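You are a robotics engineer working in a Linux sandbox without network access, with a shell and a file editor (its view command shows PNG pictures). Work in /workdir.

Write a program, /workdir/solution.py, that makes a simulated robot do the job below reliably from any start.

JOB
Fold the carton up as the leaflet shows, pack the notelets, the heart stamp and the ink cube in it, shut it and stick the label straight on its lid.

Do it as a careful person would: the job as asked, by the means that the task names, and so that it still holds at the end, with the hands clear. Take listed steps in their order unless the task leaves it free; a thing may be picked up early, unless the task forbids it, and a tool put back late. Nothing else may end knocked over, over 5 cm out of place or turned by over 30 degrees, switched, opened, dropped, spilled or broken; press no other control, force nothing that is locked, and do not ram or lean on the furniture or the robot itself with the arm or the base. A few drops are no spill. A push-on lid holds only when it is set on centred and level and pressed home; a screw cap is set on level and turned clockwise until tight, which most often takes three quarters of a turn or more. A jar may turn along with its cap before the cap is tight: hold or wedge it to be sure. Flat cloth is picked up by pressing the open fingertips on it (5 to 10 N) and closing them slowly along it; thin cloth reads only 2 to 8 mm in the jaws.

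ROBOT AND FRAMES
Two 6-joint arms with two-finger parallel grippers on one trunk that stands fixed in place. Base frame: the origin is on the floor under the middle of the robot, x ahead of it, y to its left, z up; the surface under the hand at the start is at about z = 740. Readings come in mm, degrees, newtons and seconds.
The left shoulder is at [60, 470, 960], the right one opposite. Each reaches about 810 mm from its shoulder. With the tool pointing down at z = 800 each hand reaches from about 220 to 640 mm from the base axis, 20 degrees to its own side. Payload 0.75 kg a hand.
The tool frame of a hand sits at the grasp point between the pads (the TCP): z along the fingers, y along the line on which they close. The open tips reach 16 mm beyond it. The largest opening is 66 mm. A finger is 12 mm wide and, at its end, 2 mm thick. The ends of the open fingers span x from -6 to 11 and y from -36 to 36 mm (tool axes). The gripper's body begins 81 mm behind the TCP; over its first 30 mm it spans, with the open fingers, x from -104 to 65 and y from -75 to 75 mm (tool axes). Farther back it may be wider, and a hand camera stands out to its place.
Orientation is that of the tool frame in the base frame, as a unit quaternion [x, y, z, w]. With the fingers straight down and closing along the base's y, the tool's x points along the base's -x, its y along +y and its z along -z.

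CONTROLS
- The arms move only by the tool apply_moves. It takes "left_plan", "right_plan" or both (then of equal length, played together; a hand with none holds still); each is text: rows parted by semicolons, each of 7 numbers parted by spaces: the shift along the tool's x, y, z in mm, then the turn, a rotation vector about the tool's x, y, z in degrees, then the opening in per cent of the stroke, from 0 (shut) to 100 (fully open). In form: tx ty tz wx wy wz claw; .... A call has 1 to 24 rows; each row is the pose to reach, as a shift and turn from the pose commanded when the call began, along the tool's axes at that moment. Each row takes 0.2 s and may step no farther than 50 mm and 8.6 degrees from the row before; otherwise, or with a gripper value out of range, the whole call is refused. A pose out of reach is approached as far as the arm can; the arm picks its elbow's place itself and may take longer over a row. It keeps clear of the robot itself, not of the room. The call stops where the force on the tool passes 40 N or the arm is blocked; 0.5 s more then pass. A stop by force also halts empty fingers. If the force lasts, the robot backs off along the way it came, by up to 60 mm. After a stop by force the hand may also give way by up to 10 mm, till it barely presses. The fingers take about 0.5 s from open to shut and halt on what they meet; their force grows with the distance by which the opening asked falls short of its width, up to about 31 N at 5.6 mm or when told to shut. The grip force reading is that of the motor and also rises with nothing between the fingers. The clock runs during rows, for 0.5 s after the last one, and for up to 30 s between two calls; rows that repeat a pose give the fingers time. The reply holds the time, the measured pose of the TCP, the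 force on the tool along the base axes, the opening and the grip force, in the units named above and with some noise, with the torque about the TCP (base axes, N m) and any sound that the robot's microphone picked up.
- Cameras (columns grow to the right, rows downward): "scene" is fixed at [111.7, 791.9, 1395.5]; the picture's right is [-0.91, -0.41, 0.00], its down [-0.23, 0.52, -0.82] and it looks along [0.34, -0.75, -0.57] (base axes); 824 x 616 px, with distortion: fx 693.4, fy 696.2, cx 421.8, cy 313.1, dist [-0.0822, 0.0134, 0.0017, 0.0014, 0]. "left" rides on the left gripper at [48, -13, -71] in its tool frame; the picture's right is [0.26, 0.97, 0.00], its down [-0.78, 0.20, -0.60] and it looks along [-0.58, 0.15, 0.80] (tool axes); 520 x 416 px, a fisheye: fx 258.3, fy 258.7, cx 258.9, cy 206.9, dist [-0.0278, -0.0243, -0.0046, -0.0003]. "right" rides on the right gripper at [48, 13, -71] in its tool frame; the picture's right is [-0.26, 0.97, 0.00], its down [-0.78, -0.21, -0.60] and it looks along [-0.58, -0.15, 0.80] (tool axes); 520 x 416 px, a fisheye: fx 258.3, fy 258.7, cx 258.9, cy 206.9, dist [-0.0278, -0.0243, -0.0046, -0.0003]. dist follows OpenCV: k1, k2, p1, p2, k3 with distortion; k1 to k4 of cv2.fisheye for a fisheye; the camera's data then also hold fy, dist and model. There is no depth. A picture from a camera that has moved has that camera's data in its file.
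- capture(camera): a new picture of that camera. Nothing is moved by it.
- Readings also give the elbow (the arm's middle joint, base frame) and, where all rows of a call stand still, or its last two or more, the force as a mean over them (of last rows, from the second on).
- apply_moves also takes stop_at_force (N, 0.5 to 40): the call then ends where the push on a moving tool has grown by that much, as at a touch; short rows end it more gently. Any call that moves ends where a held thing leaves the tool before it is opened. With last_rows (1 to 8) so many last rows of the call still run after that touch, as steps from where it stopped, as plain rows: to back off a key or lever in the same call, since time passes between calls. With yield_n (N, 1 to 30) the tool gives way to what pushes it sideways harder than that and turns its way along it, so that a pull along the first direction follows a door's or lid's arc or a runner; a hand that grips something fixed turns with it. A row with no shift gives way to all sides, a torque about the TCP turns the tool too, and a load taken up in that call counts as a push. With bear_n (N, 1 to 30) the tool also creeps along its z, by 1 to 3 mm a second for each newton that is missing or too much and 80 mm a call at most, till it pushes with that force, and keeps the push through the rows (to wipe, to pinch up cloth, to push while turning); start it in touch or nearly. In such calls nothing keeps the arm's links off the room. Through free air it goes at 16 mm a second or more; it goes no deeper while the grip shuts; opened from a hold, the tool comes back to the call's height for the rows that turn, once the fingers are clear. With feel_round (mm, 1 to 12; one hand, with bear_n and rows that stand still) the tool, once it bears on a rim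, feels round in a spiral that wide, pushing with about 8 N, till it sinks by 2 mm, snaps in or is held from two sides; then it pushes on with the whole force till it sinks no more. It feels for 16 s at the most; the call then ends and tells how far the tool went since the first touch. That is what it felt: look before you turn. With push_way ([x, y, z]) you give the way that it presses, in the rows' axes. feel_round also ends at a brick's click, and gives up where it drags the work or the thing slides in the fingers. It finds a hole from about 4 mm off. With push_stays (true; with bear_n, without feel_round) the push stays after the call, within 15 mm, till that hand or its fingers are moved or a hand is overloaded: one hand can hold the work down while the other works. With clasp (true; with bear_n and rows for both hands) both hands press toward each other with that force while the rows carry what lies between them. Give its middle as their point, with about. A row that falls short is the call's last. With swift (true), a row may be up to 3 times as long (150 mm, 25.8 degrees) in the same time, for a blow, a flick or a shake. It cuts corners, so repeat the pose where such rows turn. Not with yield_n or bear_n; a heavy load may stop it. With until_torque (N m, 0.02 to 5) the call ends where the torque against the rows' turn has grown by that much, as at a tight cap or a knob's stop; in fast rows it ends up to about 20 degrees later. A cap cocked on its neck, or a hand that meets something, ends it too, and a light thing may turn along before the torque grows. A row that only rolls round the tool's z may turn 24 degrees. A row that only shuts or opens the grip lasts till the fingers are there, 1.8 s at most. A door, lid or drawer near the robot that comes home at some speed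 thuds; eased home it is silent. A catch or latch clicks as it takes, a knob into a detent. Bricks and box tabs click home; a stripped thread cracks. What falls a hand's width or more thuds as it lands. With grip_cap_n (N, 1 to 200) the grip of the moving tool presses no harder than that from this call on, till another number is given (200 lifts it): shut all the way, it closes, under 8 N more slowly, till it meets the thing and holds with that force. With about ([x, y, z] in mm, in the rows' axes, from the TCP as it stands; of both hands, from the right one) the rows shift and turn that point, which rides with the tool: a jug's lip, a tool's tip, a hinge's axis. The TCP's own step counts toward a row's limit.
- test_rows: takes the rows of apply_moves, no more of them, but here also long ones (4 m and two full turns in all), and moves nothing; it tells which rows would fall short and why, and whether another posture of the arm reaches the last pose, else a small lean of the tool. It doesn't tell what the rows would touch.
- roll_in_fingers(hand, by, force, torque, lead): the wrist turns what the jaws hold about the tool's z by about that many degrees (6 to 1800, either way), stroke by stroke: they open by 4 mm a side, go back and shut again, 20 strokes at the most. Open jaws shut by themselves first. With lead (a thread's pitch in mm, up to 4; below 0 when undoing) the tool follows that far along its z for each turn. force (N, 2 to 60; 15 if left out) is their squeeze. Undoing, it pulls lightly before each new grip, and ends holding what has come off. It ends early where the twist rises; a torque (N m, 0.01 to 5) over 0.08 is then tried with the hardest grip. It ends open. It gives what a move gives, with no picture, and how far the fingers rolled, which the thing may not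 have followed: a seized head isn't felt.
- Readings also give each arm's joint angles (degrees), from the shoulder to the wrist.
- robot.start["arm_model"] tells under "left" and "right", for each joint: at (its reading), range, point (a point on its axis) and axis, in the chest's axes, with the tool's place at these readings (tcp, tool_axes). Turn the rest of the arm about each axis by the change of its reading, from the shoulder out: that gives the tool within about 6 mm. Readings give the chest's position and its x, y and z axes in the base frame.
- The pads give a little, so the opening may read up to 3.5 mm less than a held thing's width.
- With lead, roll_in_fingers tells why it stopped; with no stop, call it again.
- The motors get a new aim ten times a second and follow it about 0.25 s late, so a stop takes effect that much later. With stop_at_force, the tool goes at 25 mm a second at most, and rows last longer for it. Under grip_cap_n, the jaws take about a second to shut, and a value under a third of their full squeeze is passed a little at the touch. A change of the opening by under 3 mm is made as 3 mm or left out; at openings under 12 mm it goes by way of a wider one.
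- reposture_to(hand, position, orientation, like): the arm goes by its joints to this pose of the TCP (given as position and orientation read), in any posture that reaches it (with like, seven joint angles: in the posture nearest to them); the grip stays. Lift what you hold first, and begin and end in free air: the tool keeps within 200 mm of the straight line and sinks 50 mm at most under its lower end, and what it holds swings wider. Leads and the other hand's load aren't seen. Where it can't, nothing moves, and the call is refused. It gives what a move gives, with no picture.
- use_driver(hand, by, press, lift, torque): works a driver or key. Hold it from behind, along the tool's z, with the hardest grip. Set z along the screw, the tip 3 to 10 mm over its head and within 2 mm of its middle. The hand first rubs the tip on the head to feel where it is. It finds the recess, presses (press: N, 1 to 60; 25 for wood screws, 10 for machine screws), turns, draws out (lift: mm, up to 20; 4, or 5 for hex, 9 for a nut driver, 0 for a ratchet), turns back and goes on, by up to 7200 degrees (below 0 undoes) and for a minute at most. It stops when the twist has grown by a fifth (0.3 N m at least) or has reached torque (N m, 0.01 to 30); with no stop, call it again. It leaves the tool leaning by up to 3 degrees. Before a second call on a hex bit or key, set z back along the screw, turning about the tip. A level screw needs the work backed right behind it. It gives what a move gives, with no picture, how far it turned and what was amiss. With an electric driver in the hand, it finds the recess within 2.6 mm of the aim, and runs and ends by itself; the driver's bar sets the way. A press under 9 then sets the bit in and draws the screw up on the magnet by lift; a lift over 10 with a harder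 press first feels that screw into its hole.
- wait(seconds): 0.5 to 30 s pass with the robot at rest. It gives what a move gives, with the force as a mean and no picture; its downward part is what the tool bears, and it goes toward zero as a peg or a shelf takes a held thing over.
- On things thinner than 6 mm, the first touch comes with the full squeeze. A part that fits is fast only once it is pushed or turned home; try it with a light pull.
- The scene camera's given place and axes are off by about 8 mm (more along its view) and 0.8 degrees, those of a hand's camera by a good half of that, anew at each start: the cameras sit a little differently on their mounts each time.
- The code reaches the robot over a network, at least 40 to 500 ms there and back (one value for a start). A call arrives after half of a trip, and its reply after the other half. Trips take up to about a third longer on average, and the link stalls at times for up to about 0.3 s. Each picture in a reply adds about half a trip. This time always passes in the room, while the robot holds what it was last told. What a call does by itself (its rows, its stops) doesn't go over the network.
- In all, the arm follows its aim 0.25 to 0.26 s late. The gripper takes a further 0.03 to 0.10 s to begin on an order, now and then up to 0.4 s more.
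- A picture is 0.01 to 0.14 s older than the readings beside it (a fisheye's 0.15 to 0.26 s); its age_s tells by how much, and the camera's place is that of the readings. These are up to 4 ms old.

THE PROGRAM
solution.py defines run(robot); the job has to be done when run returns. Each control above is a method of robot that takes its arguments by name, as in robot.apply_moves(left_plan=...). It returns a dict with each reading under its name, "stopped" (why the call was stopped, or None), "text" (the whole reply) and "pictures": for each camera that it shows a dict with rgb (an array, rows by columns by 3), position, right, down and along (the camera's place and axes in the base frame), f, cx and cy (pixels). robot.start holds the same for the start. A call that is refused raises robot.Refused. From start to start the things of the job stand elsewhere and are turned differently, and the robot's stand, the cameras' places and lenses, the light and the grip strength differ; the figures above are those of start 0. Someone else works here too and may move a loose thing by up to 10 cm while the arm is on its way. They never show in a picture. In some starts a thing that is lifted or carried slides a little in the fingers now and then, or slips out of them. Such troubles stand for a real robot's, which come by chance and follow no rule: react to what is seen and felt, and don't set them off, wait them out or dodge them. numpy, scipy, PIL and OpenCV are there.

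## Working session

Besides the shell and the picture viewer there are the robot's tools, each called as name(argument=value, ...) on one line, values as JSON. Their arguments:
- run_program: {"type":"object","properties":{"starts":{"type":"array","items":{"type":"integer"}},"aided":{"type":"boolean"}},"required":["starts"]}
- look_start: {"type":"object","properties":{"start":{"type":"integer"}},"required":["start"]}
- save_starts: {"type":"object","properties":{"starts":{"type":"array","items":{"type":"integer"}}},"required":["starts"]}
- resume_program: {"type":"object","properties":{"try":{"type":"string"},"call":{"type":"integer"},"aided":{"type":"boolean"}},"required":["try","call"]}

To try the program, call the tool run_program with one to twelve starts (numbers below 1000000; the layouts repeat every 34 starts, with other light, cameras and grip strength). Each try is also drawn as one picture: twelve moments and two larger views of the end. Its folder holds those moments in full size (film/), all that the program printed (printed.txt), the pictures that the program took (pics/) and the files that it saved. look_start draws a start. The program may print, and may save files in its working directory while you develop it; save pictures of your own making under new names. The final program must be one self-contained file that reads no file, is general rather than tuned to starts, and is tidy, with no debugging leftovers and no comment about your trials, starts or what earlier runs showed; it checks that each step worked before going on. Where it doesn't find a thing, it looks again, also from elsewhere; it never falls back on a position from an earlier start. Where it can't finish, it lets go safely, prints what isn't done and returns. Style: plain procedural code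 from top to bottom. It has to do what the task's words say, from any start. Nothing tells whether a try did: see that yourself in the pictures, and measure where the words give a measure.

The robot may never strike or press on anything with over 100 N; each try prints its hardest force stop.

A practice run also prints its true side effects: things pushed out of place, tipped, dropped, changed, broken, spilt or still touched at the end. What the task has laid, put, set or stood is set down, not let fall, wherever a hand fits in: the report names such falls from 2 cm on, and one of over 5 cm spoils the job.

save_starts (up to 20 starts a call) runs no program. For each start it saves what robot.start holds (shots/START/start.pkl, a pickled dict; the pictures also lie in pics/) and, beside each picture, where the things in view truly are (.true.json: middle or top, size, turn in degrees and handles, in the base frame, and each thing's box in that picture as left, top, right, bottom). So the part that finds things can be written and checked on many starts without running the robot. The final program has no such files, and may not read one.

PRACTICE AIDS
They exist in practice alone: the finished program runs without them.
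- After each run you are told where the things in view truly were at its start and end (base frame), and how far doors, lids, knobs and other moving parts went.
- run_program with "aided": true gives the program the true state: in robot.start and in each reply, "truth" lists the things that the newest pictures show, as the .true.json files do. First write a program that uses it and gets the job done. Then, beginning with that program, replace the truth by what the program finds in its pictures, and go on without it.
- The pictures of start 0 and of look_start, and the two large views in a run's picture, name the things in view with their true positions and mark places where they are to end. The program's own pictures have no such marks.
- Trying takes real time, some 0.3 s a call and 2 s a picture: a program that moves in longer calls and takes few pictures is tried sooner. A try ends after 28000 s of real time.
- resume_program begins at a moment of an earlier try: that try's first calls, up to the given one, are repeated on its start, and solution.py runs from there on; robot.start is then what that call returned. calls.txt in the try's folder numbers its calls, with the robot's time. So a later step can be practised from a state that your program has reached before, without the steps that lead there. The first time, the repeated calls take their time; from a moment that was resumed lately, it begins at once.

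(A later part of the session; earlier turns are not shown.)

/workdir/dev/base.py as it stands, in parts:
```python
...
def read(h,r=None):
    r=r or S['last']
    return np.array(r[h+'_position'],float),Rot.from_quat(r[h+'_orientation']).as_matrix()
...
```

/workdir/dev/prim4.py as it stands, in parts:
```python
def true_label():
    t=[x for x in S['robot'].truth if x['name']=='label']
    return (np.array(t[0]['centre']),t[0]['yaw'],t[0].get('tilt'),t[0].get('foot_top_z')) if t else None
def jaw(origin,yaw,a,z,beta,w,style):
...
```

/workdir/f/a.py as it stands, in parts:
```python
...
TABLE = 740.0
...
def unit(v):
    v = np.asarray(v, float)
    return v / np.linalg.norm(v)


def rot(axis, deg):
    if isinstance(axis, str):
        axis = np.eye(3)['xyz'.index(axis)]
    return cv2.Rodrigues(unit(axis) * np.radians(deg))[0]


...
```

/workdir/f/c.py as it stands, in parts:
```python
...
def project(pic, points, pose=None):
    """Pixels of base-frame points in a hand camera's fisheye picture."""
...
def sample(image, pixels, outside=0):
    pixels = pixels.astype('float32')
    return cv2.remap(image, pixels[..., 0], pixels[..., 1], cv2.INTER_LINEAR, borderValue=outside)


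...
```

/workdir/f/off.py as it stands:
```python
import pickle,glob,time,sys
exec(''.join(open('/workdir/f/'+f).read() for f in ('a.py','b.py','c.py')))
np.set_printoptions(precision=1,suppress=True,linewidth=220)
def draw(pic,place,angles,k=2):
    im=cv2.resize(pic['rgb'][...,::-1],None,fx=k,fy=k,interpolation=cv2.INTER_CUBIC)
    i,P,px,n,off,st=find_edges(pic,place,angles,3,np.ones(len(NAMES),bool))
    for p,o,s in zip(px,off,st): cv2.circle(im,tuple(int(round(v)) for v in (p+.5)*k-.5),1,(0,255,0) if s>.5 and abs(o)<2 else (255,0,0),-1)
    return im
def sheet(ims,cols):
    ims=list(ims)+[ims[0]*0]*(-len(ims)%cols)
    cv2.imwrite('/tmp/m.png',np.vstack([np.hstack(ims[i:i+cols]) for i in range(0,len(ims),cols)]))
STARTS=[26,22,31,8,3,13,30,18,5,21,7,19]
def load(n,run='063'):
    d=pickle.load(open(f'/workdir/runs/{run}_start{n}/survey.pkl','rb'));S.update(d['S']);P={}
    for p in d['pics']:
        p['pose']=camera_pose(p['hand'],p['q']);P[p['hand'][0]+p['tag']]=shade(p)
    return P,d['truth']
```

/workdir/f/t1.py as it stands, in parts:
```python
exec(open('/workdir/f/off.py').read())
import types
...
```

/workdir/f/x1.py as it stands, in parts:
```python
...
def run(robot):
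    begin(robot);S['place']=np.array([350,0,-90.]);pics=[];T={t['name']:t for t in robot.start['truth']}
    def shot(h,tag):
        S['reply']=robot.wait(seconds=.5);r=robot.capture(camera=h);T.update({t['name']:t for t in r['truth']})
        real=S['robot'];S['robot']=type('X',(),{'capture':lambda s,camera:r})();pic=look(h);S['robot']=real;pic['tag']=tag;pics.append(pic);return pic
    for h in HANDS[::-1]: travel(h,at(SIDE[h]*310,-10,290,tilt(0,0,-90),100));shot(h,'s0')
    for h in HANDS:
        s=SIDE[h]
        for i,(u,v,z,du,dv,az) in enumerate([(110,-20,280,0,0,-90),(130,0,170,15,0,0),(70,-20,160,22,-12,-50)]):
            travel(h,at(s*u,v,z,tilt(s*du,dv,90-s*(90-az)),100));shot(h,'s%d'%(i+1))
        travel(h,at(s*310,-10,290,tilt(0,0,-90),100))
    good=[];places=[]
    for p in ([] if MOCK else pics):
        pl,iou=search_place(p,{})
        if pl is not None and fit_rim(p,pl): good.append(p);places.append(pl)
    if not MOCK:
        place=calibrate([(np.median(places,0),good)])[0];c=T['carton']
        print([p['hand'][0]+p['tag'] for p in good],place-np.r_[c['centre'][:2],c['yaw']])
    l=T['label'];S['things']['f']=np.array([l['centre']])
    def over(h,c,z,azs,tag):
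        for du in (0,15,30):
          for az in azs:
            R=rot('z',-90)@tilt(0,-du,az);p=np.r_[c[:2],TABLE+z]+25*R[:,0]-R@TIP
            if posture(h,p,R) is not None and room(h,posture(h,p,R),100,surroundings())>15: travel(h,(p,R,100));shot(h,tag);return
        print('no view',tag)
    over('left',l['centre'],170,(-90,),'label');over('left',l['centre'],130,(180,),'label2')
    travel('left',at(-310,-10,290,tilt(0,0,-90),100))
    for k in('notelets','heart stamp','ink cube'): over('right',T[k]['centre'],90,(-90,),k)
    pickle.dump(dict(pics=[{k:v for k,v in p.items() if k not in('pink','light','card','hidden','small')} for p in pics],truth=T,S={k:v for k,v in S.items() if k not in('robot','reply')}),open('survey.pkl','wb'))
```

View /tmp/m.png

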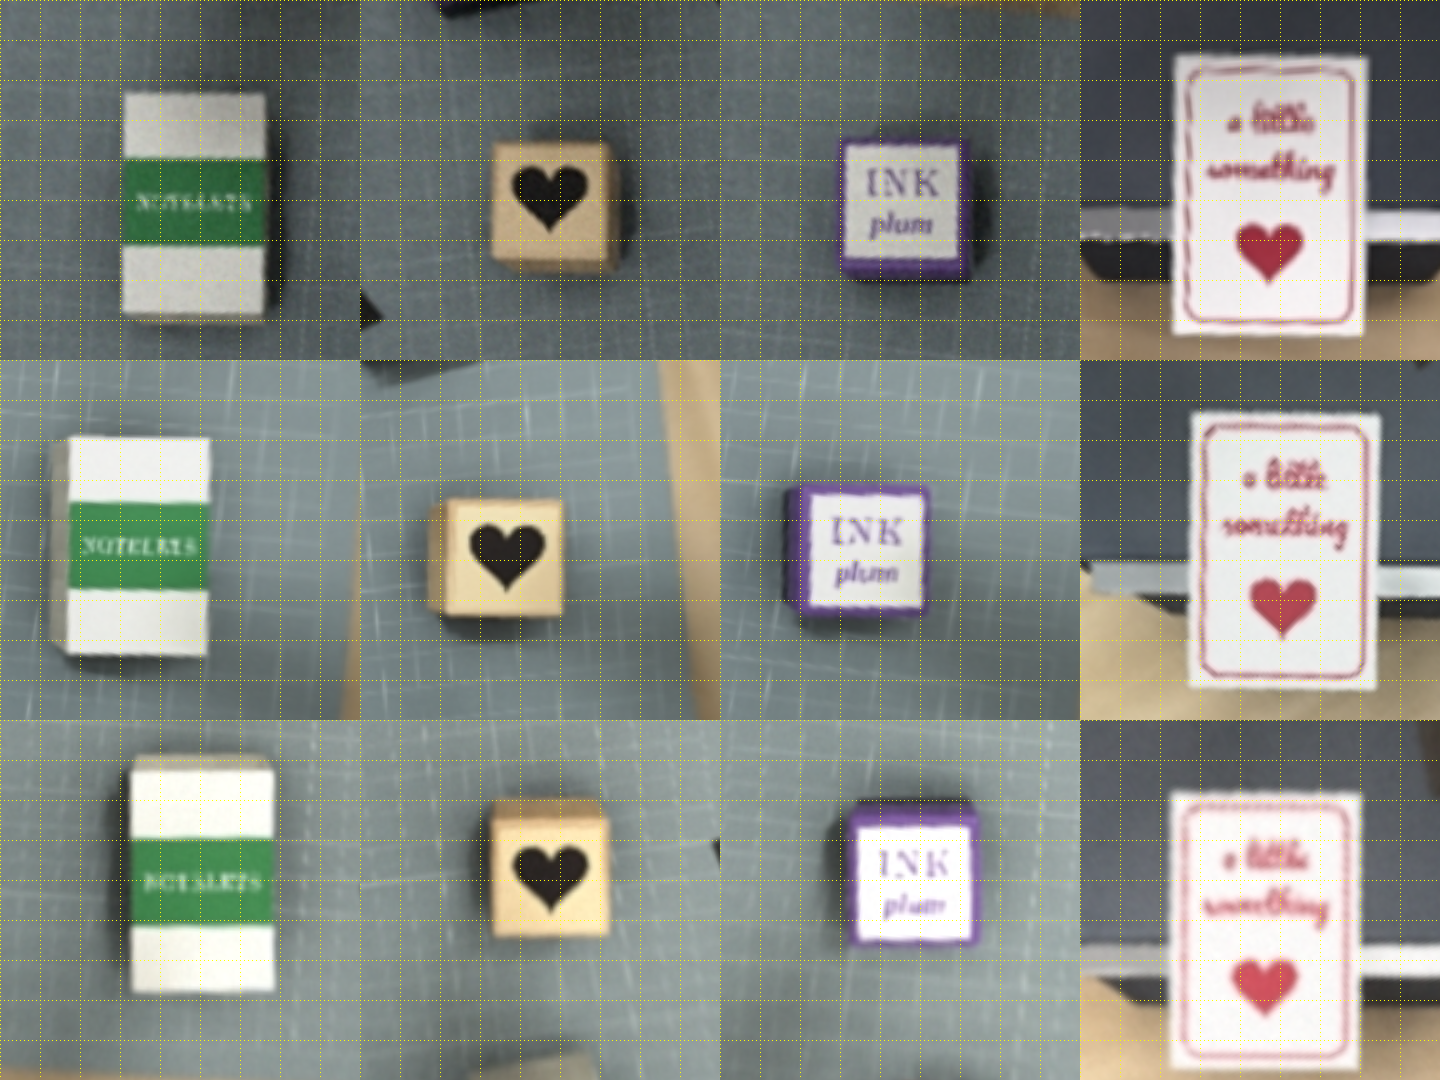

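```bash
cd /workdir/f; cat > d.py <<'E'


# ---------------------------------------------------------------- finding the other things

def rectangle(u, v, width, depth):
    return np.array([(-1, -1), (1, -1), (1, 1), (-1, 1)]) * [width / 2, depth / 2] + [u, v]


def heart(v, width):
    t = np.linspace(0, 2 * np.pi, 40)
    return np.c_[16 * np.sin(t) ** 3, 13 * np.cos(t) - 5 * np.cos(2 * t) - 2 * np.cos(3 * t) - np.cos(4 * t) + 2.5] * width / 32 + [0, v]


WHITE, MAT = (235, 235, 232), (100, 118, 120)
SIZE = {'notelets': (36, 56, 18), 'heart stamp': (30, 30, 22), 'ink cube': (34, 34, 19), 'label': (48, 70, 0.5)}
BOARD, FEEDER = (140, 300, 6), (120, 118, 75)
# How each thing looks from above, with a little of what lies round it: colours and outlines, painted in order.
TOPS = {
    'notelets': [(MAT, rectangle(0, 0, 41, 61)), (WHITE, rectangle(0, 0, 36, 56)), ((55, 130, 70), rectangle(0, 0, 36, 22)),
                 ((120, 170, 130), rectangle(0, 0, 29, 4))],
    'heart stamp': [((130, 120, 100), rectangle(0, 0, 34, 34)), ((235, 200, 145), rectangle(0, 0, 30, 30)), ((35, 32, 30), heart(0, 19))],
    'ink cube': [((80, 85, 100), rectangle(0, 0, 38, 38)), ((100, 60, 145), rectangle(0, 0, 34, 34)), (WHITE, rectangle(0, 0, 29, 29)),
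                 ((200, 190, 215), rectangle(0, 5.5, 18, 7)), ((195, 180, 210), rectangle(0, -5, 16, 5))],
    'label': [((70, 75, 88), rectangle(0, 18, 54, 40)), (WHITE, rectangle(0, 0, 48, 70)), ((200, 130, 145), rectangle(0, 0, 42.5, 64.5)),
              (WHITE, rectangle(0, 0, 39.5, 61.5)), ((185, 55, 75), heart(-14.5, 17)), ((205, 150, 160), rectangle(0, 19, 21, 6)),
              ((205, 145, 155), rectangle(0, 6.5, 31, 5))],
}


def paint(shapes, scale, yaw=0):
    """An image (rows along y, columns along x) of turned shapes round its middle, and how much of each pixel they cover."""
    half = int(max(np.linalg.norm(corners, axis=1).max() for _, corners in shapes) / scale) + 1
    image = np.zeros((8 * half + 4, 8 * half + 4, 4), 'float32')
    for colour, corners in shapes:
        turned = corners @ rot('z', yaw)[:2, :2].T * 4 / scale + 4 * half + 1.5
        cv2.fillPoly(image, [np.round(8 * turned).astype('int32')], (*np.resize(colour, 3).tolist(), 1), shift=3)
    image = cv2.resize(image, None, fx=0.25, fy=0.25, interpolation=cv2.INTER_AREA)
    return image[..., :3] / np.maximum(image[..., 3:], 1e-6), image[..., 3]


def level_grid(low, high, scale, z):
    x, y = np.meshgrid(np.arange(low[0], high[0], scale), np.arange(low[1], high[1], scale))
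    return np.dstack([x, y, 0 * x + z])


def vivid(rgb):
    """Colours with their hue made stronger."""
    rgb = np.float32(rgb)
    return 2.5 * rgb - 1.5 * rgb.mean(-1, keepdims=True)


def fit_top(pic, name, guess, rise=6):
    """Refine the middle of a thing's top and its yaw (x, y, z, yaw); returns them and the likeness, up to 1."""
    colours, cover = paint(TOPS[name], 1)
    flat = np.argwhere(cover > 0.9)[:, ::-1] - len(cover) // 2
    wanted = vivid(colours[cover > 0.9])
    wanted = unit((wanted - wanted.mean()).ravel())
    image, eye = vivid(cv2.GaussianBlur(pic['rgb'], (0, 0), 0.6)), pic['pose'][0]

    def middle(x):
        return eye + (np.r_[x[:2], guess[2]] - eye) * (1 - x[2] / (eye[2] - guess[2]))

    def unlike(x):
        seen = sample(image, project(pic, np.c_[flat, 0 * flat[:, 0]] @ rot('z', x[3]).T + middle(x))[None]).ravel()
        return -wanted @ unit(seen - seen.mean() + 1e-6) + 0.01 * (x[2] / rise) ** 2
    start = np.r_[guess[:2], 0, guess[3]]
    fit = minimize(unlike, start, method='Nelder-Mead',
                   options=dict(initial_simplex=start + np.vstack([np.zeros(4), np.diag([2, 2, 3, 6])]), xatol=0.1, fatol=1, maxfev=160))
    return np.r_[middle(fit.x), fit.x[3]], -fit.fun


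def find_top(pic, name, z, low, high):
    """Look for a thing with its top near height z between two corners; returns (x, y, z, yaw) and the likeness."""
    grid = level_grid(low, high, 2.5, z)
    view = vivid(sample(cv2.GaussianBlur(pic['rgb'], (0, 0), 0.8), project(pic, grid)))
    scores, yaws = [], np.arange(0, 360, 15)
    for yaw in yaws:
        colours, cover = paint(TOPS[name], 2.5, yaw)
        pattern = (vivid(colours) - vivid(colours)[cover > 0.5].mean()) * cover[..., None]
        total, square = [cv2.filter2D(view_power.mean(2), -1, cover) for view_power in (view, view ** 2)]
        match = sum(cv2.filter2D(view[..., k], -1, pattern[..., k]) for k in range(3)) - pattern.sum() * total / cover.sum()
        scores.append(match / np.sqrt(np.maximum(square - total ** 2 / cover.sum(), 0) + 400 * cover.sum()))
    best, turn, fits = np.max(scores, 0), np.argmax(scores, 0), []
    for _ in range(3):
        spot = np.unravel_index(best.argmax(), best.shape)
        fits.append(fit_top(pic, name, np.r_[grid[spot], yaws[turn[spot]]]))
        best[np.linalg.norm(grid - grid[spot], axis=2) < 20] = -np.inf
    return max(fits, key=lambda fit: fit[1])


def find_shape(grid, evidence, shapes, yaws):
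    """The x, y and yaw at which weighted shapes gather the most evidence from a map of the table, and the share gathered."""
    best = (-np.inf, None)
    for yaw in yaws:
        weights, cover = paint(shapes, 5, yaw)
        pattern = weights[..., 0] * cover
        score = cv2.filter2D(np.float32(evidence), -1, pattern, borderType=cv2.BORDER_CONSTANT) / abs(pattern).sum()
        if score.max() > best[0]:
            best = score.max(), np.r_[grid[np.unravel_index(score.argmax(), score.shape)][:2], yaw]
    return best[::-1]


def map_table(pics):
    """Where the parts board, the leaflet's foot and the table's front edge are."""
    grid = level_grid((100, -750), (950, 700), 5, TABLE + 3)
    sums, weights = np.zeros((3,) + grid.shape[:2]), 0.02
    for pic in pics:
        pixels = project(pic, grid)
        r, g, b = np.moveaxis(np.float32(sample(pic['rgb'], pixels)), 2, 0)
        total, eye = r + g + b + 30, pic['pose'][0]
        weight = (sample(pic['hidden'], pixels, 1) < 0.1) * ((eye[2] - TABLE) / np.linalg.norm(grid - eye, axis=2)) ** 2
        wood = (r - b > 0.07 * total) & (g - b > 0.03 * total) & (weight > 0.3)
        bright = np.median(total[wood]) if wood.any() else 450
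        board = (g + b - 2 * r > 0.035 * total) & (total < bright)
        white = (abs(r - b) < 0.06 * total) & (abs(r - g) < 0.035 * total) & (total > 0.95 * bright)
        sums += weight * np.array([2 * board - 1, 2 * white - 1, np.clip(np.log(total / bright), -0.6, 0)])
        weights = weights + weight
    board, white, light = sums / weights
    board = find_shape(grid, board, [(-1, rectangle(0, 0, BOARD[0] + 50, BOARD[1] + 50)), (1, rectangle(0, 0, *BOARD[:2]))], np.arange(0, 180, 3))
    leaflet = find_shape(grid, white, [(-1, rectangle(0, -7, 500, 66)), (1, rectangle(0, 13, 420, 26))], np.arange(-130, -49, 2))
    edge = find_shape(grid, light * (grid[..., 0] < 450), [(-1, rectangle(0, -8, 700, 16)), (1, rectangle(0, 8, 700, 16))], np.arange(-115, -64, 1.5))
    return board, leaflet, edge
E
sed -i "s/('a.py','b.py','c.py')/('a.py','b.py','c.py','d.py')/" off.py
cat > t3.py <<'E'
exec(open('/workdir/f/off.py').read())
ims=[]
for n in STARTS:
    P,T=load(n);out='%2d'%n;t0=time.time()
    for k,far,key,sym in (('notelets','rs0','rnotelets',180),('heart stamp','rs0','rheart stamp',90),('ink cube','rs0','rink cube',90),('label','ls0','llabel',360)):
        t=T[k];tr=np.r_[t['centre'][:2],t['foot_top_z'][1],t['yaw']];z=TABLE+(75 if k=='label' else 6)+SIZE[k][2]
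        for kk,lo,hi in((far,(150,-700),(850,100)) if k!='label' else (far,(150,0),(750,650)),(key,tr[:2]-120,tr[:2]+120)):
            x,sc=find_top(P[kk],k,z,lo,hi);d=x-tr;d[3]=(d[3]+sym/2)%sym-sym/2
            out+=' |%.2f %s'%(sc,' '.join('%.0f'%v for v in d))
    print(out,'%.1fs'%(time.time()-t0))
    pics=[p for k,p in P.items() if k[1]=='s' and len(k)==3];t0=time.time();b,l,e=map_table(pics);tb=T['gift box parts board']
    print('      board %.2f'%b[1],b[0]-[*tb['centre'][:2],tb['yaw']%180],'leaflet %.2f'%l[1],l[0],'edge %.2f'%e[1],e[0],'%.1fs'%(time.time()-t0))
    g=level_grid((100,-750),(950,700),3,743);acc=0;W=1e-3
    for p in pics:
        px=project(p,g);w=(sample(p['hidden'],px,1)<.1)*((p['pose'][0][2]-740)/np.linalg.norm(g-p['pose'][0],axis=2))**3;acc=acc+sample(p['rgb'],px)*w[...,None];W=W+w[...,None]
    im=np.uint8(acc/W)[...,::-1].copy()
    for (x,_),r in((b,rectangle(0,0,140,300)),(l,rectangle(0,10,420,20)),(e,rectangle(0,0,1400,1))):
        cv2.polylines(im,[np.int32((r@rot('z',x[2])[:2,:2].T+x[:2]-[100,-750])/3)],True,(0,0,255))
    im=im.transpose(1,0,2)[::-1,::-1].copy();cv2.putText(im,str(n),(5,20),0,.7,(0,255,255),2);ims.append(im)
sheet(ims,4)
E
python3 t3.py
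```

```text
26 |0.93 -1 -5 -1 -1 |0.95 1 -6 -5 -0 |0.91 -3 -6 -2 -2 |0.93 0 -8 -7 -1 |0.77 -3 -7 -2 -1 |0.82 3 -9 -9 -1 |0.81 6 -8 0 -0 |0.89 8 -8 -1 -0 6.0s
      board 0.43 [-7. -3.  1.] leaflet 0.96 [710. 160. -84.] edge 0.16 [ 300. -110.  -91.] 0.6s
22 |0.95 -6 0 -2 -1 |0.95 -5 0 -4 -0 |0.93 -6 0 -2 -0 |0.95 -3 2 -5 -1 |0.85 -7 1 -1 0 |0.92 -3 3 -5 -1 |0.88 -4 -3 -1 -0 |0.90 -3 -3 -1 -0 5.1s
      board 0.65 [-10.   0.  -2.] leaflet 0.95 [570. -85. -86.] edge 0.17 [195.  80. -91.] 0.6s
31 |0.95 1 2 -2 -0 |0.95 1 1 -3 -0 |0.90 0 2 -5 -0 |0.91 1 0 -5 -1 |0.55 226 2 -2 -5 |0.91 3 -0 -6 -0 |0.85 2 -3 -1 0 |0.89 3 -2 -2 0 5.0s
      board 0.77 [ 0. -1. -1.] leaflet 0.95 [600.  40. -96.] edge 0.10 [ 205.  -290.   -89.5] 0.6s
 8 |0.96 -11 1 -3 -0 |0.97 -8 -0 -5 -1 |0.91 -9 -1 -5 -1 |0.93 -7 -2 -6 -2 |0.88 -8 -0 -5 -1 |0.92 -6 -2 -6 -1 |0.88 -5 -5 -3 -1 |0.93 -4 -3 -3 -1 5.1s
      board 0.75 [-9.  1.  0.] leaflet 0.97 [610. -65. -98.] edge 0.15 [ 195. -115.  -91.] 0.6s
 3 |0.92 -5 6 -1 1 |0.94 -4 6 -3 0 |0.91 -6 6 -1 -1 |0.95 -3 6 -5 -0 |0.80 -6 6 -2 1 |0.86 -3 6 -6 0 |0.89 -8 2 -2 0 |0.92 -8 2 -2 1 5.3s
      board 0.02 [-393. -421.  -83.] leaflet 0.94 [555.  10. -84.] edge 0.14 [ 190.  -165.   -89.5] 0.8s
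13 |0.97 1 6 -4 1 |0.95 1 4 -4 1 |0.92 3 6 -5 1 |0.94 5 5 -6 1 |0.89 4 5 -5 1 |0.92 6 5 -7 1 |0.86 -7 5 -2 0 |0.90 -6 5 -3 0 5.0s
      board 0.76 [3. 6. 2.] leaflet 0.96 [ 585.  -30. -106.] edge 0.13 [ 205.  -285.   -89.5] 0.6s
30 |0.93 -6 6 -0 0 |0.96 -2 6 -2 0 |0.90 -4 4 -3 1 |0.94 -1 4 -5 0 |0.88 -4 5 -2 -0 |0.92 -1 4 -5 0 |0.85 -8 -0 -1 -0 |0.92 -7 1 -3 -0 5.2s
      board 0.34 [-6.  3.  1.] leaflet 0.94 [555.  65. -78.] edge 0.15 [190.  235.  -89.5] 0.6s
18 |0.93 -3 3 -1 0 |0.97 -2 3 -3 1 |0.90 -1 4 -4 -0 |0.94 -1 3 -6 0 |0.48 163 -573 -2 25 |0.91 -2 3 -6 1 |0.82 -8 -1 -2 1 |0.92 -7 -0 -2 1 4.9s
      board 0.57 [-3.  4.  2.] leaflet 0.95 [ 765.   35. -106.] edge 0.18 [295.  -90.  -89.5] 0.6s
 5 |0.95 -3 0 -2 -0 |0.95 -3 -2 -4 -0 |0.84 -4 -0 -3 -1 |0.88 -1 -2 -6 -1 |0.86 -5 -2 -2 -0 |0.89 -1 -2 -4 -1 |0.88 5 -2 -1 -1 |0.89 4 -4 -1 -1 5.3s
      board 0.80 [-3. -3. -1.] leaflet 0.92 [550. -60. -84.] edge 0.14 [205. 235. -91.] 0.6s
21 |0.91 2 8 -3 0 |0.94 4 7 -4 -0 |0.92 1 7 -2 -1 |0.95 4 7 -4 -0 |0.80 0 7 -2 0 |0.87 3 7 -5 0 |0.84 -5 2 -0 0 |0.92 -3 3 -3 0 5.4s
      board 0.03 [-359. -425. -136.] leaflet 0.96 [ 685.  130. -100.] edge 0.22 [ 250.  -200.   -89.5] 0.6s
 7 |0.95 2 4 -2 1 |0.96 2 3 -3 0 |0.93 2 4 -2 -1 |0.94 2 2 -5 -1 |0.84 0 5 -2 1 |0.89 2 2 -9 1 |0.90 -4 2 -3 -0 |0.93 -4 3 -3 0 5.6s
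      board 0.09 [-14. 678.  54.] leaflet 0.95 [595.  45. -82.] edge 0.16 [195.  240.  -89.5] 0.6s
19 |0.94 -2 6 -2 0 |0.95 -1 4 -3 -0 |0.94 -1 5 -3 1 |0.95 1 3 -6 0 |0.86 1 5 -2 0 |0.90 2 3 -5 0 |0.89 -4 2 -3 0 |0.92 -4 4 -4 0 5.0s
      board 0.55 [2. 8. 2.] leaflet 0.95 [540. -90. -96.] edge 0.17 [195.    0.  -89.5] 0.7s
```

View /tmp/m.png

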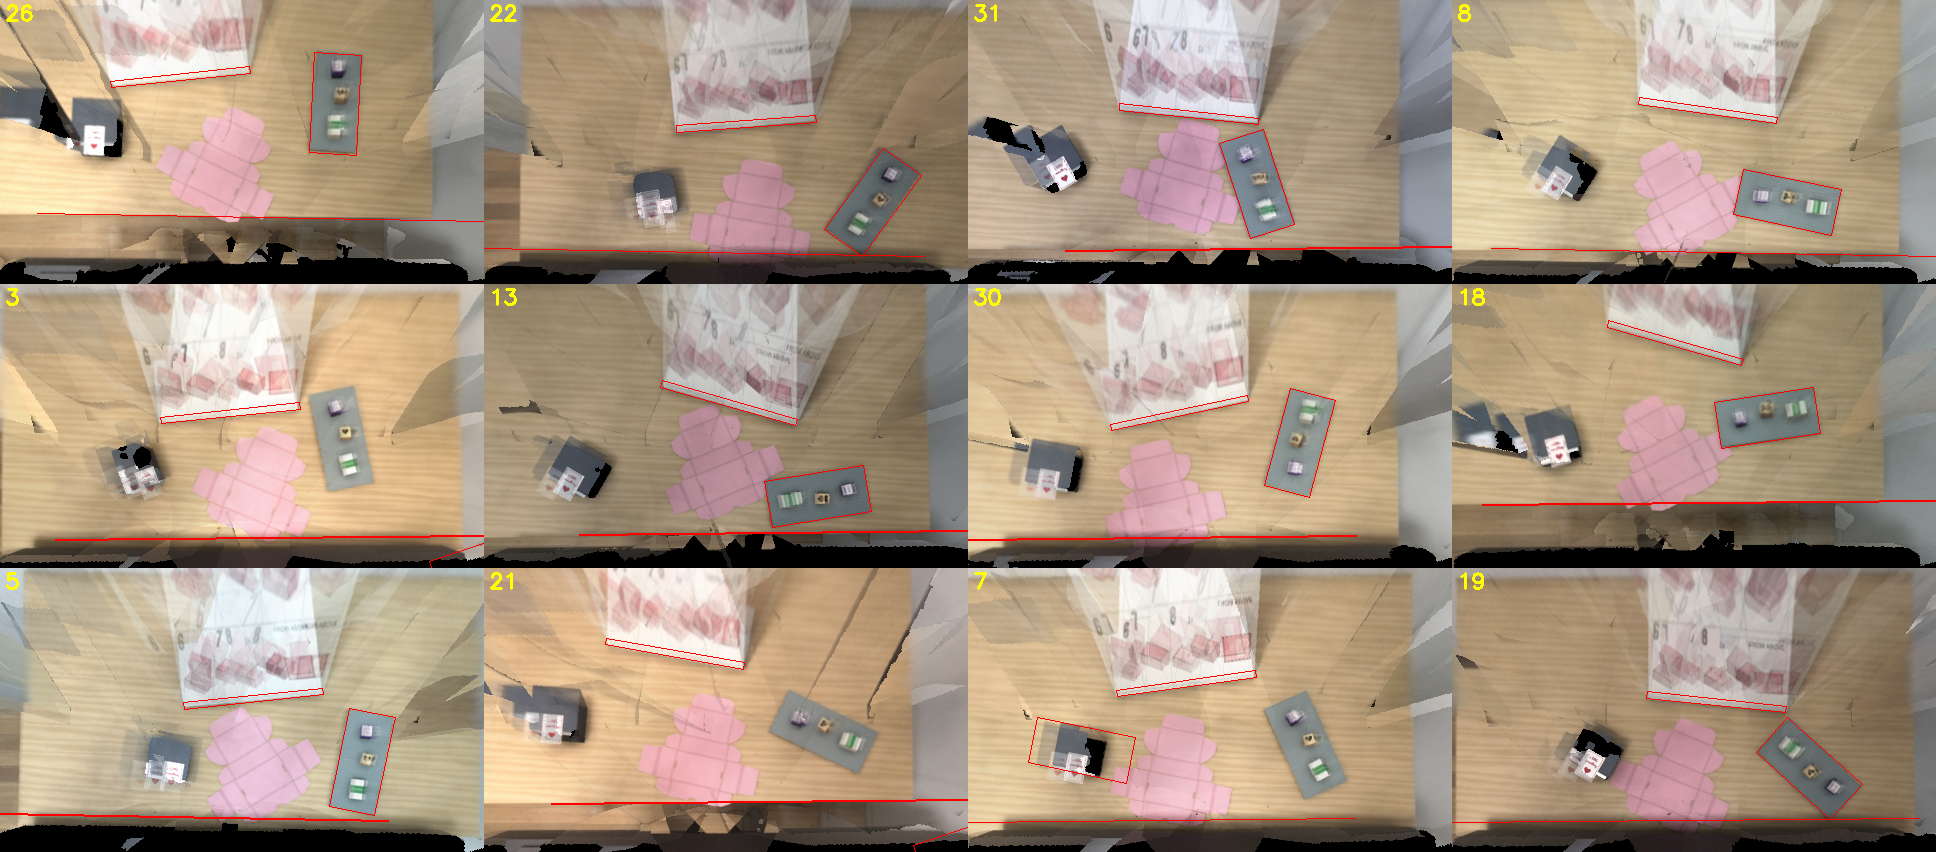

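```bash
cd /workdir/f; ls -la; cat b; cat a.py
```

```text
total 80
drwxr-xr-x 2 agent agent  4096 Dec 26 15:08 .
drwxr-xr-x 8 agent agent  4096 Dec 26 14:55 ..
-rw-r--r-- 1 agent agent 10170 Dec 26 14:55 a.py
-rwxr-xr-x 1 agent agent   155 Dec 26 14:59 b
-rw-r--r-- 1 agent agent  9004 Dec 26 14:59 b.py
-rw-r--r-- 1 agent agent 15287 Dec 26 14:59 c.py
-rw-r--r-- 1 agent agent  6979 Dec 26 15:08 d.py
-rw-r--r-- 1 agent agent   976 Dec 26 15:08 off.py
-rw-r--r-- 1 agent agent  1368 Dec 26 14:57 t1.py
-rw-r--r-- 1 agent agent   997 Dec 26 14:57 t2.py
-rw-r--r-- 1 agent agent  1581 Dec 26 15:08 t3.py
-rw-r--r-- 1 agent agent  2057 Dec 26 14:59 x1.py
cd /workdir/f; cat a.py b.py c.py $(ls d.py e.py g.py 2>/dev/null) $1 > ../solution.py; python3 ../dev/mock.py ${2:-11} 2>&1 | tail -${3:-1} | cut -c1-220
from functools import lru_cache

import numpy as np
import cv2
from scipy.optimize import least_squares, minimize
from scipy.spatial import cKDTree
from scipy.spatial.distance import cdist
from scipy.spatial.transform import Rotation as Rot

HANDS = ('left', 'right')
SIDE = {'left': -1, 'right': 1}          # the sign of u on each hand's side of the carton
OTHER = {'left': 'right', 'right': 'left'}
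JOINTS = [0, 1, 3, 4, 5, 6]
TABLE = 740.0
CARD = 1.5
DOWN = np.diag([-1.0, 1.0, -1.0])
TIP = np.array([2.7, 0.0, 16.5])         # middle of the shut fingertips, tool axes
STICK = np.array([0.12, 0.72, 0.46, 0.16, 0.20, 0.19])   # degrees that a joint trails its command
SAG = np.array([0.0, 1.05, 0.48, -0.07, 0.0, 0.0])       # degrees that it hangs below its command
STIFF = np.array([43.0, 265.0, 227.0, 78.0, 37.0, 10.4])  # N m per radian
S = {}


class Failed(Exception):
    pass


# ---------------------------------------------------------------- geometry

def unit(v):
    v = np.asarray(v, float)
    return v / np.linalg.norm(v)


def rot(axis, deg):
    if isinstance(axis, str):
        axis = np.eye(3)['xyz'.index(axis)]
    return cv2.Rodrigues(unit(axis) * np.radians(deg))[0]


def from_vec(deg):
    return cv2.Rodrigues(np.radians(np.asarray(deg, float)))[0]


def to_vec(R):
    return Rot.from_matrix(R).as_rotvec(degrees=True)


def axes(z, y):
    """Tool axes with the fingers along z that close as nearly along y as they can."""
    z = unit(z)
    x = unit(np.cross(y, z))
    return np.column_stack([x, np.cross(z, x), z])


# ---------------------------------------------------------------- the arms

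def forward(h, q, jacobian=False):
    m = S['model'][h]
    R, t, points, ways = np.eye(3), np.zeros(3), [], []
    for point, axis, turn in zip(m['point'], m['axis'], np.radians(q - m['at'])):
        points.append(R @ point + t)
        ways.append(R @ axis)
        r = cv2.Rodrigues(axis * turn)[0]
        t = t + R @ (point - r @ point)
        R = R @ r
    p = R @ m['tcp'] + t
    if jacobian:
        return p, R @ m['axes'], np.vstack([np.cross(ways, p - np.array(points)).T, 100 * np.array(ways).T]), points
    return p, R @ m['axes']


def inverse(h, p, R, q):
    """Joint angles near q for a pose, and by how much they miss it."""
    q = np.array(q, float)
    for _ in range(40):
        p0, R0, J, _ = forward(h, q, True)
        miss = np.r_[p - p0, 100 * np.radians(to_vec(R @ R0.T))]
        if np.linalg.norm(miss) < 0.01:
            break
        step = np.linalg.solve(J.T @ J + np.eye(6), J.T @ miss)
        q += np.degrees(step) * 0.4 / max(0.4, abs(step).max())
    return q, np.linalg.norm(miss)


def next_joints(h, p, R, q):
    """Like inverse, for the next row of a path: near a straight wrist the forearm rolls little and the hand leans a bit instead."""
    start, q = q, np.array(q, float)
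    for _ in range(25):
        p0, R0, J, _ = forward(h, q, True)
        J[:3] += np.cross(J[3:].T / 100, R0 @ TIP).T
        drag = 40 * max(0, 1 - abs(q[4] - S['offset'][h][4]) / 20)
        J = np.vstack([J, np.eye(6)[3] * drag])
        miss = np.r_[p - p0 + (R - R0) @ TIP, 100 * np.radians(to_vec(R @ R0.T)), drag * np.radians(start[3] - q[3])]
        step = np.linalg.solve(J.T @ J + np.eye(6), J.T @ miss)
        q += np.degrees(step) * 0.4 / max(0.4, abs(step).max())
        if abs(step).max() < 1e-5:
            break
    return q, max(np.linalg.norm(miss[:3]), np.linalg.norm(miss[3:6]) / 14)


def margin(h, q):
    limits = S['model'][h]['range']
    return min((q - limits[:, 0]).min(), (limits[:, 1] - q).min())


def read_pose(h):
    r = S['reply']
    return np.array(r[h + '_position'], float), Rot.from_quat(r[h + '_orientation']).as_matrix()


def read_joints(h):
    return inverse(h, *read_pose(h), np.array(S['reply'][h + '_joint angles'])[JOINTS])[0]


def now(h):
    """Where the tool truly is."""
    return forward(h, read_joints(h) + S['offset'][h])


def begin(robot):
    S.update(robot=robot, reply=robot.start, model={}, offset={}, mount={}, command={}, joints={}, lead={}, trim={}, grip={}, angles={}, things={},
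             adrift=set(HANDS), load=dict.fromkeys(HANDS, 0))
    S['given mount'] = {}
    chest = np.array(robot.start['chest position'])
    for h in HANDS:
        m = robot.start['arm_model'][h]
        S['model'][h] = dict(at=np.array(m['at'])[JOINTS], range=np.array(m['range'])[JOINTS],
                             point=np.array(m['point'])[JOINTS] + chest, axis=[unit(m['axis'][j]) for j in JOINTS],
                             tcp=m['tcp'] + chest, axes=Rot.from_matrix(np.transpose(m['tool_axes'])).as_matrix())
        p, R = read_pose(h)
        c, Rc = given_pose(robot.start['pictures'][h])
        S['mount'][h] = S['given mount'][h] = (R.T @ (c - p), R.T @ Rc)
        S['offset'][h] = np.zeros(6)
        S['command'][h] = (p, R)
        S['joints'][h] = read_joints(h)
        S['lead'][h] = np.zeros(6)
        S['trim'][h] = np.zeros(6)
        S['grip'][h] = 100.0


def aim(h):
    """The true pose that the hand was last sent to."""
    return forward(h, S['joints'][h] + S['offset'][h])


def send(rows, restore_other=True, **options):
    """Play rows of commanded poses (p, R, grip), for one hand or both; False if the robot stopped on the way."""
    fine = {h: [S['command'][h] + (S['grip'][h],)] for h in rows}
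    for row in zip(*rows.values()):
        count = max(len(between(fine[h][-1], pose, 49, 8.4, np.zeros(3))) for h, pose in zip(rows, row))
        for h, pose in zip(rows, row):
            fine[h] += between(fine[h][-1], pose, 49, 8.4, np.zeros(3), count)
    for i in range(1, max(map(len, fine.values())), 24):
        plans = {}
        for h in rows:
            p0, R0, _ = fine[h][i - 1]
            plans[h + '_plan'] = '; '.join(' '.join('%.3f' % v for v in np.r_[R0.T @ (p - p0), to_vec(R0.T @ R), g])
                                           for p, R, g in fine[h][i:i + 24])
        S['reply'] = reply = S['robot'].apply_moves(**plans, **options)
        halted = reply['stopped'] or any('out of reach' in key for key in reply)
        for h in rows:
            p, R, S['grip'][h] = fine[h][i:i + 24][-1]
            S['command'][h] = read_pose(h) if halted else (p, R)
            if halted:
                S['joints'][h], S['lead'][h] = read_joints(h), np.zeros(6)
                S['adrift'].add(h)
        if reply['stopped'] and len(rows) == 1 and restore_other:
            # A stop also sets the other hand's command to where it stands, which takes away its push.
            other = OTHER[h]
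            before, S['command'][other] = S['command'][other], read_pose(other)
            S['adrift'].add(other)
            send({other: [before + (S['grip'][other],)]}, False)
        if halted:
            return False
    return True


def strain(h, q, force, point=TIP):
    """How far the joints' commands must lie ahead for a point of the tool to push with this force."""
    _, R, J, _ = forward(h, q + S['offset'][h], True)
    return np.degrees(J.T @ np.r_[force, np.cross(R @ point, force) / 100] / 1000 / STIFF)


def press(h, force, point=TIP, shares=(1,)):
    """Stay where the hand is and push with this force."""
    q = S['joints'][h] = read_joints(h)
    S['lead'][h] = np.zeros(6)
    send({h: [forward(h, q - SAG + strain(h, q, share * np.array(force, float), point)) + (S['grip'][h],) for share in shares]})


def follow(paths, rest=1, push={}, **options):
    """Take the hands through true poses (p, R, grip), one to a row, leading each joint by its friction."""
    rows, ends = {}, {}
    count = max(map(len, paths.values())) + rest
    for h, path in paths.items():
        q, lead, rows[h] = S['joints'][h], S['lead'][h], []
        for p, R, g in path:
            new, miss = next_joints(h, p, R, q + S['offset'][h])
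            new -= S['offset'][h]
            if miss > 1 or margin(h, new) < 1.2:
                raise Failed('the %s hand does not reach %s %s' % (h, np.round(p), np.round(new)))
            lead = np.clip(lead + 4 * (new - q), -STICK, STICK)
            q = new
            rows[h].append(forward(h, q + lead - SAG + S['trim'][h] + (strain(h, q, *push[h]) if h in push else 0)) + (g,))
        rows[h] += rows[h][-1:] * (count - len(path))
        ends[h] = q, lead
    for h in ends:
        S['joints'][h], S['lead'][h] = ends[h]
    return send(rows, **options)


def between(a, b, step=25.0, turn=6.0, point=TIP, least=1):
    """Poses from a (left out) to b, with the given point of the tool on a straight line."""
    start, end = a[0] + a[1] @ point, b[0] + b[1] @ point
    w = to_vec(a[1].T @ b[1])
    n = int(max(least, np.ceil(np.linalg.norm(end - start) / step), np.ceil(np.linalg.norm(w) / turn)))
    path = []
    for t in np.arange(1, n + 1) / n:
        R = a[1] @ from_vec(w * t)
        path.append((start + t * (end - start) - R @ point, R, b[2]))
    return path


def route(h, poses, step=25.0, turn=6.0):
    """Rows through the poses (p, R) or (p, R, grip), from where the hand was last sent."""
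    path, last = [], aim(h) + (S['grip'][h],)
    for pose in poses:
        pose = (np.asarray(pose[0], float), pose[1], pose[2] if len(pose) > 2 else last[2])
        path += between(last, pose, step, turn)
        last = pose
    return path


def go(h, *poses, step=25.0, turn=6.0, **options):
    return follow({h: route(h, poses, step, turn)}, **options)


def settle(h, within=0.8, tries=4):
    """In free air, nudge the joints until the fingertips are where they were sent."""
    for _ in range(tries):
        (p, R), (p0, R0) = aim(h), now(h)
        if np.linalg.norm(p + R @ TIP - p0 - R0 @ TIP) < within:
            break
        miss = S['joints'][h] - read_joints(h)
        lead = S['lead'][h].copy()
        for j in np.flatnonzero(abs(miss) > 0.04):
            if lead[j] * np.sign(miss[j]) < 0.9 * STICK[j]:
                lead[j] = np.sign(miss[j]) * STICK[j]
                S['trim'][h][j] *= 0.5
            else:
                S['trim'][h][j] += 0.8 * miss[j]
        S['lead'][h] = lead
        send({h: [forward(h, S['joints'][h] + lead - SAG + S['trim'][h]) + (S['grip'][h],)] * 2})
```

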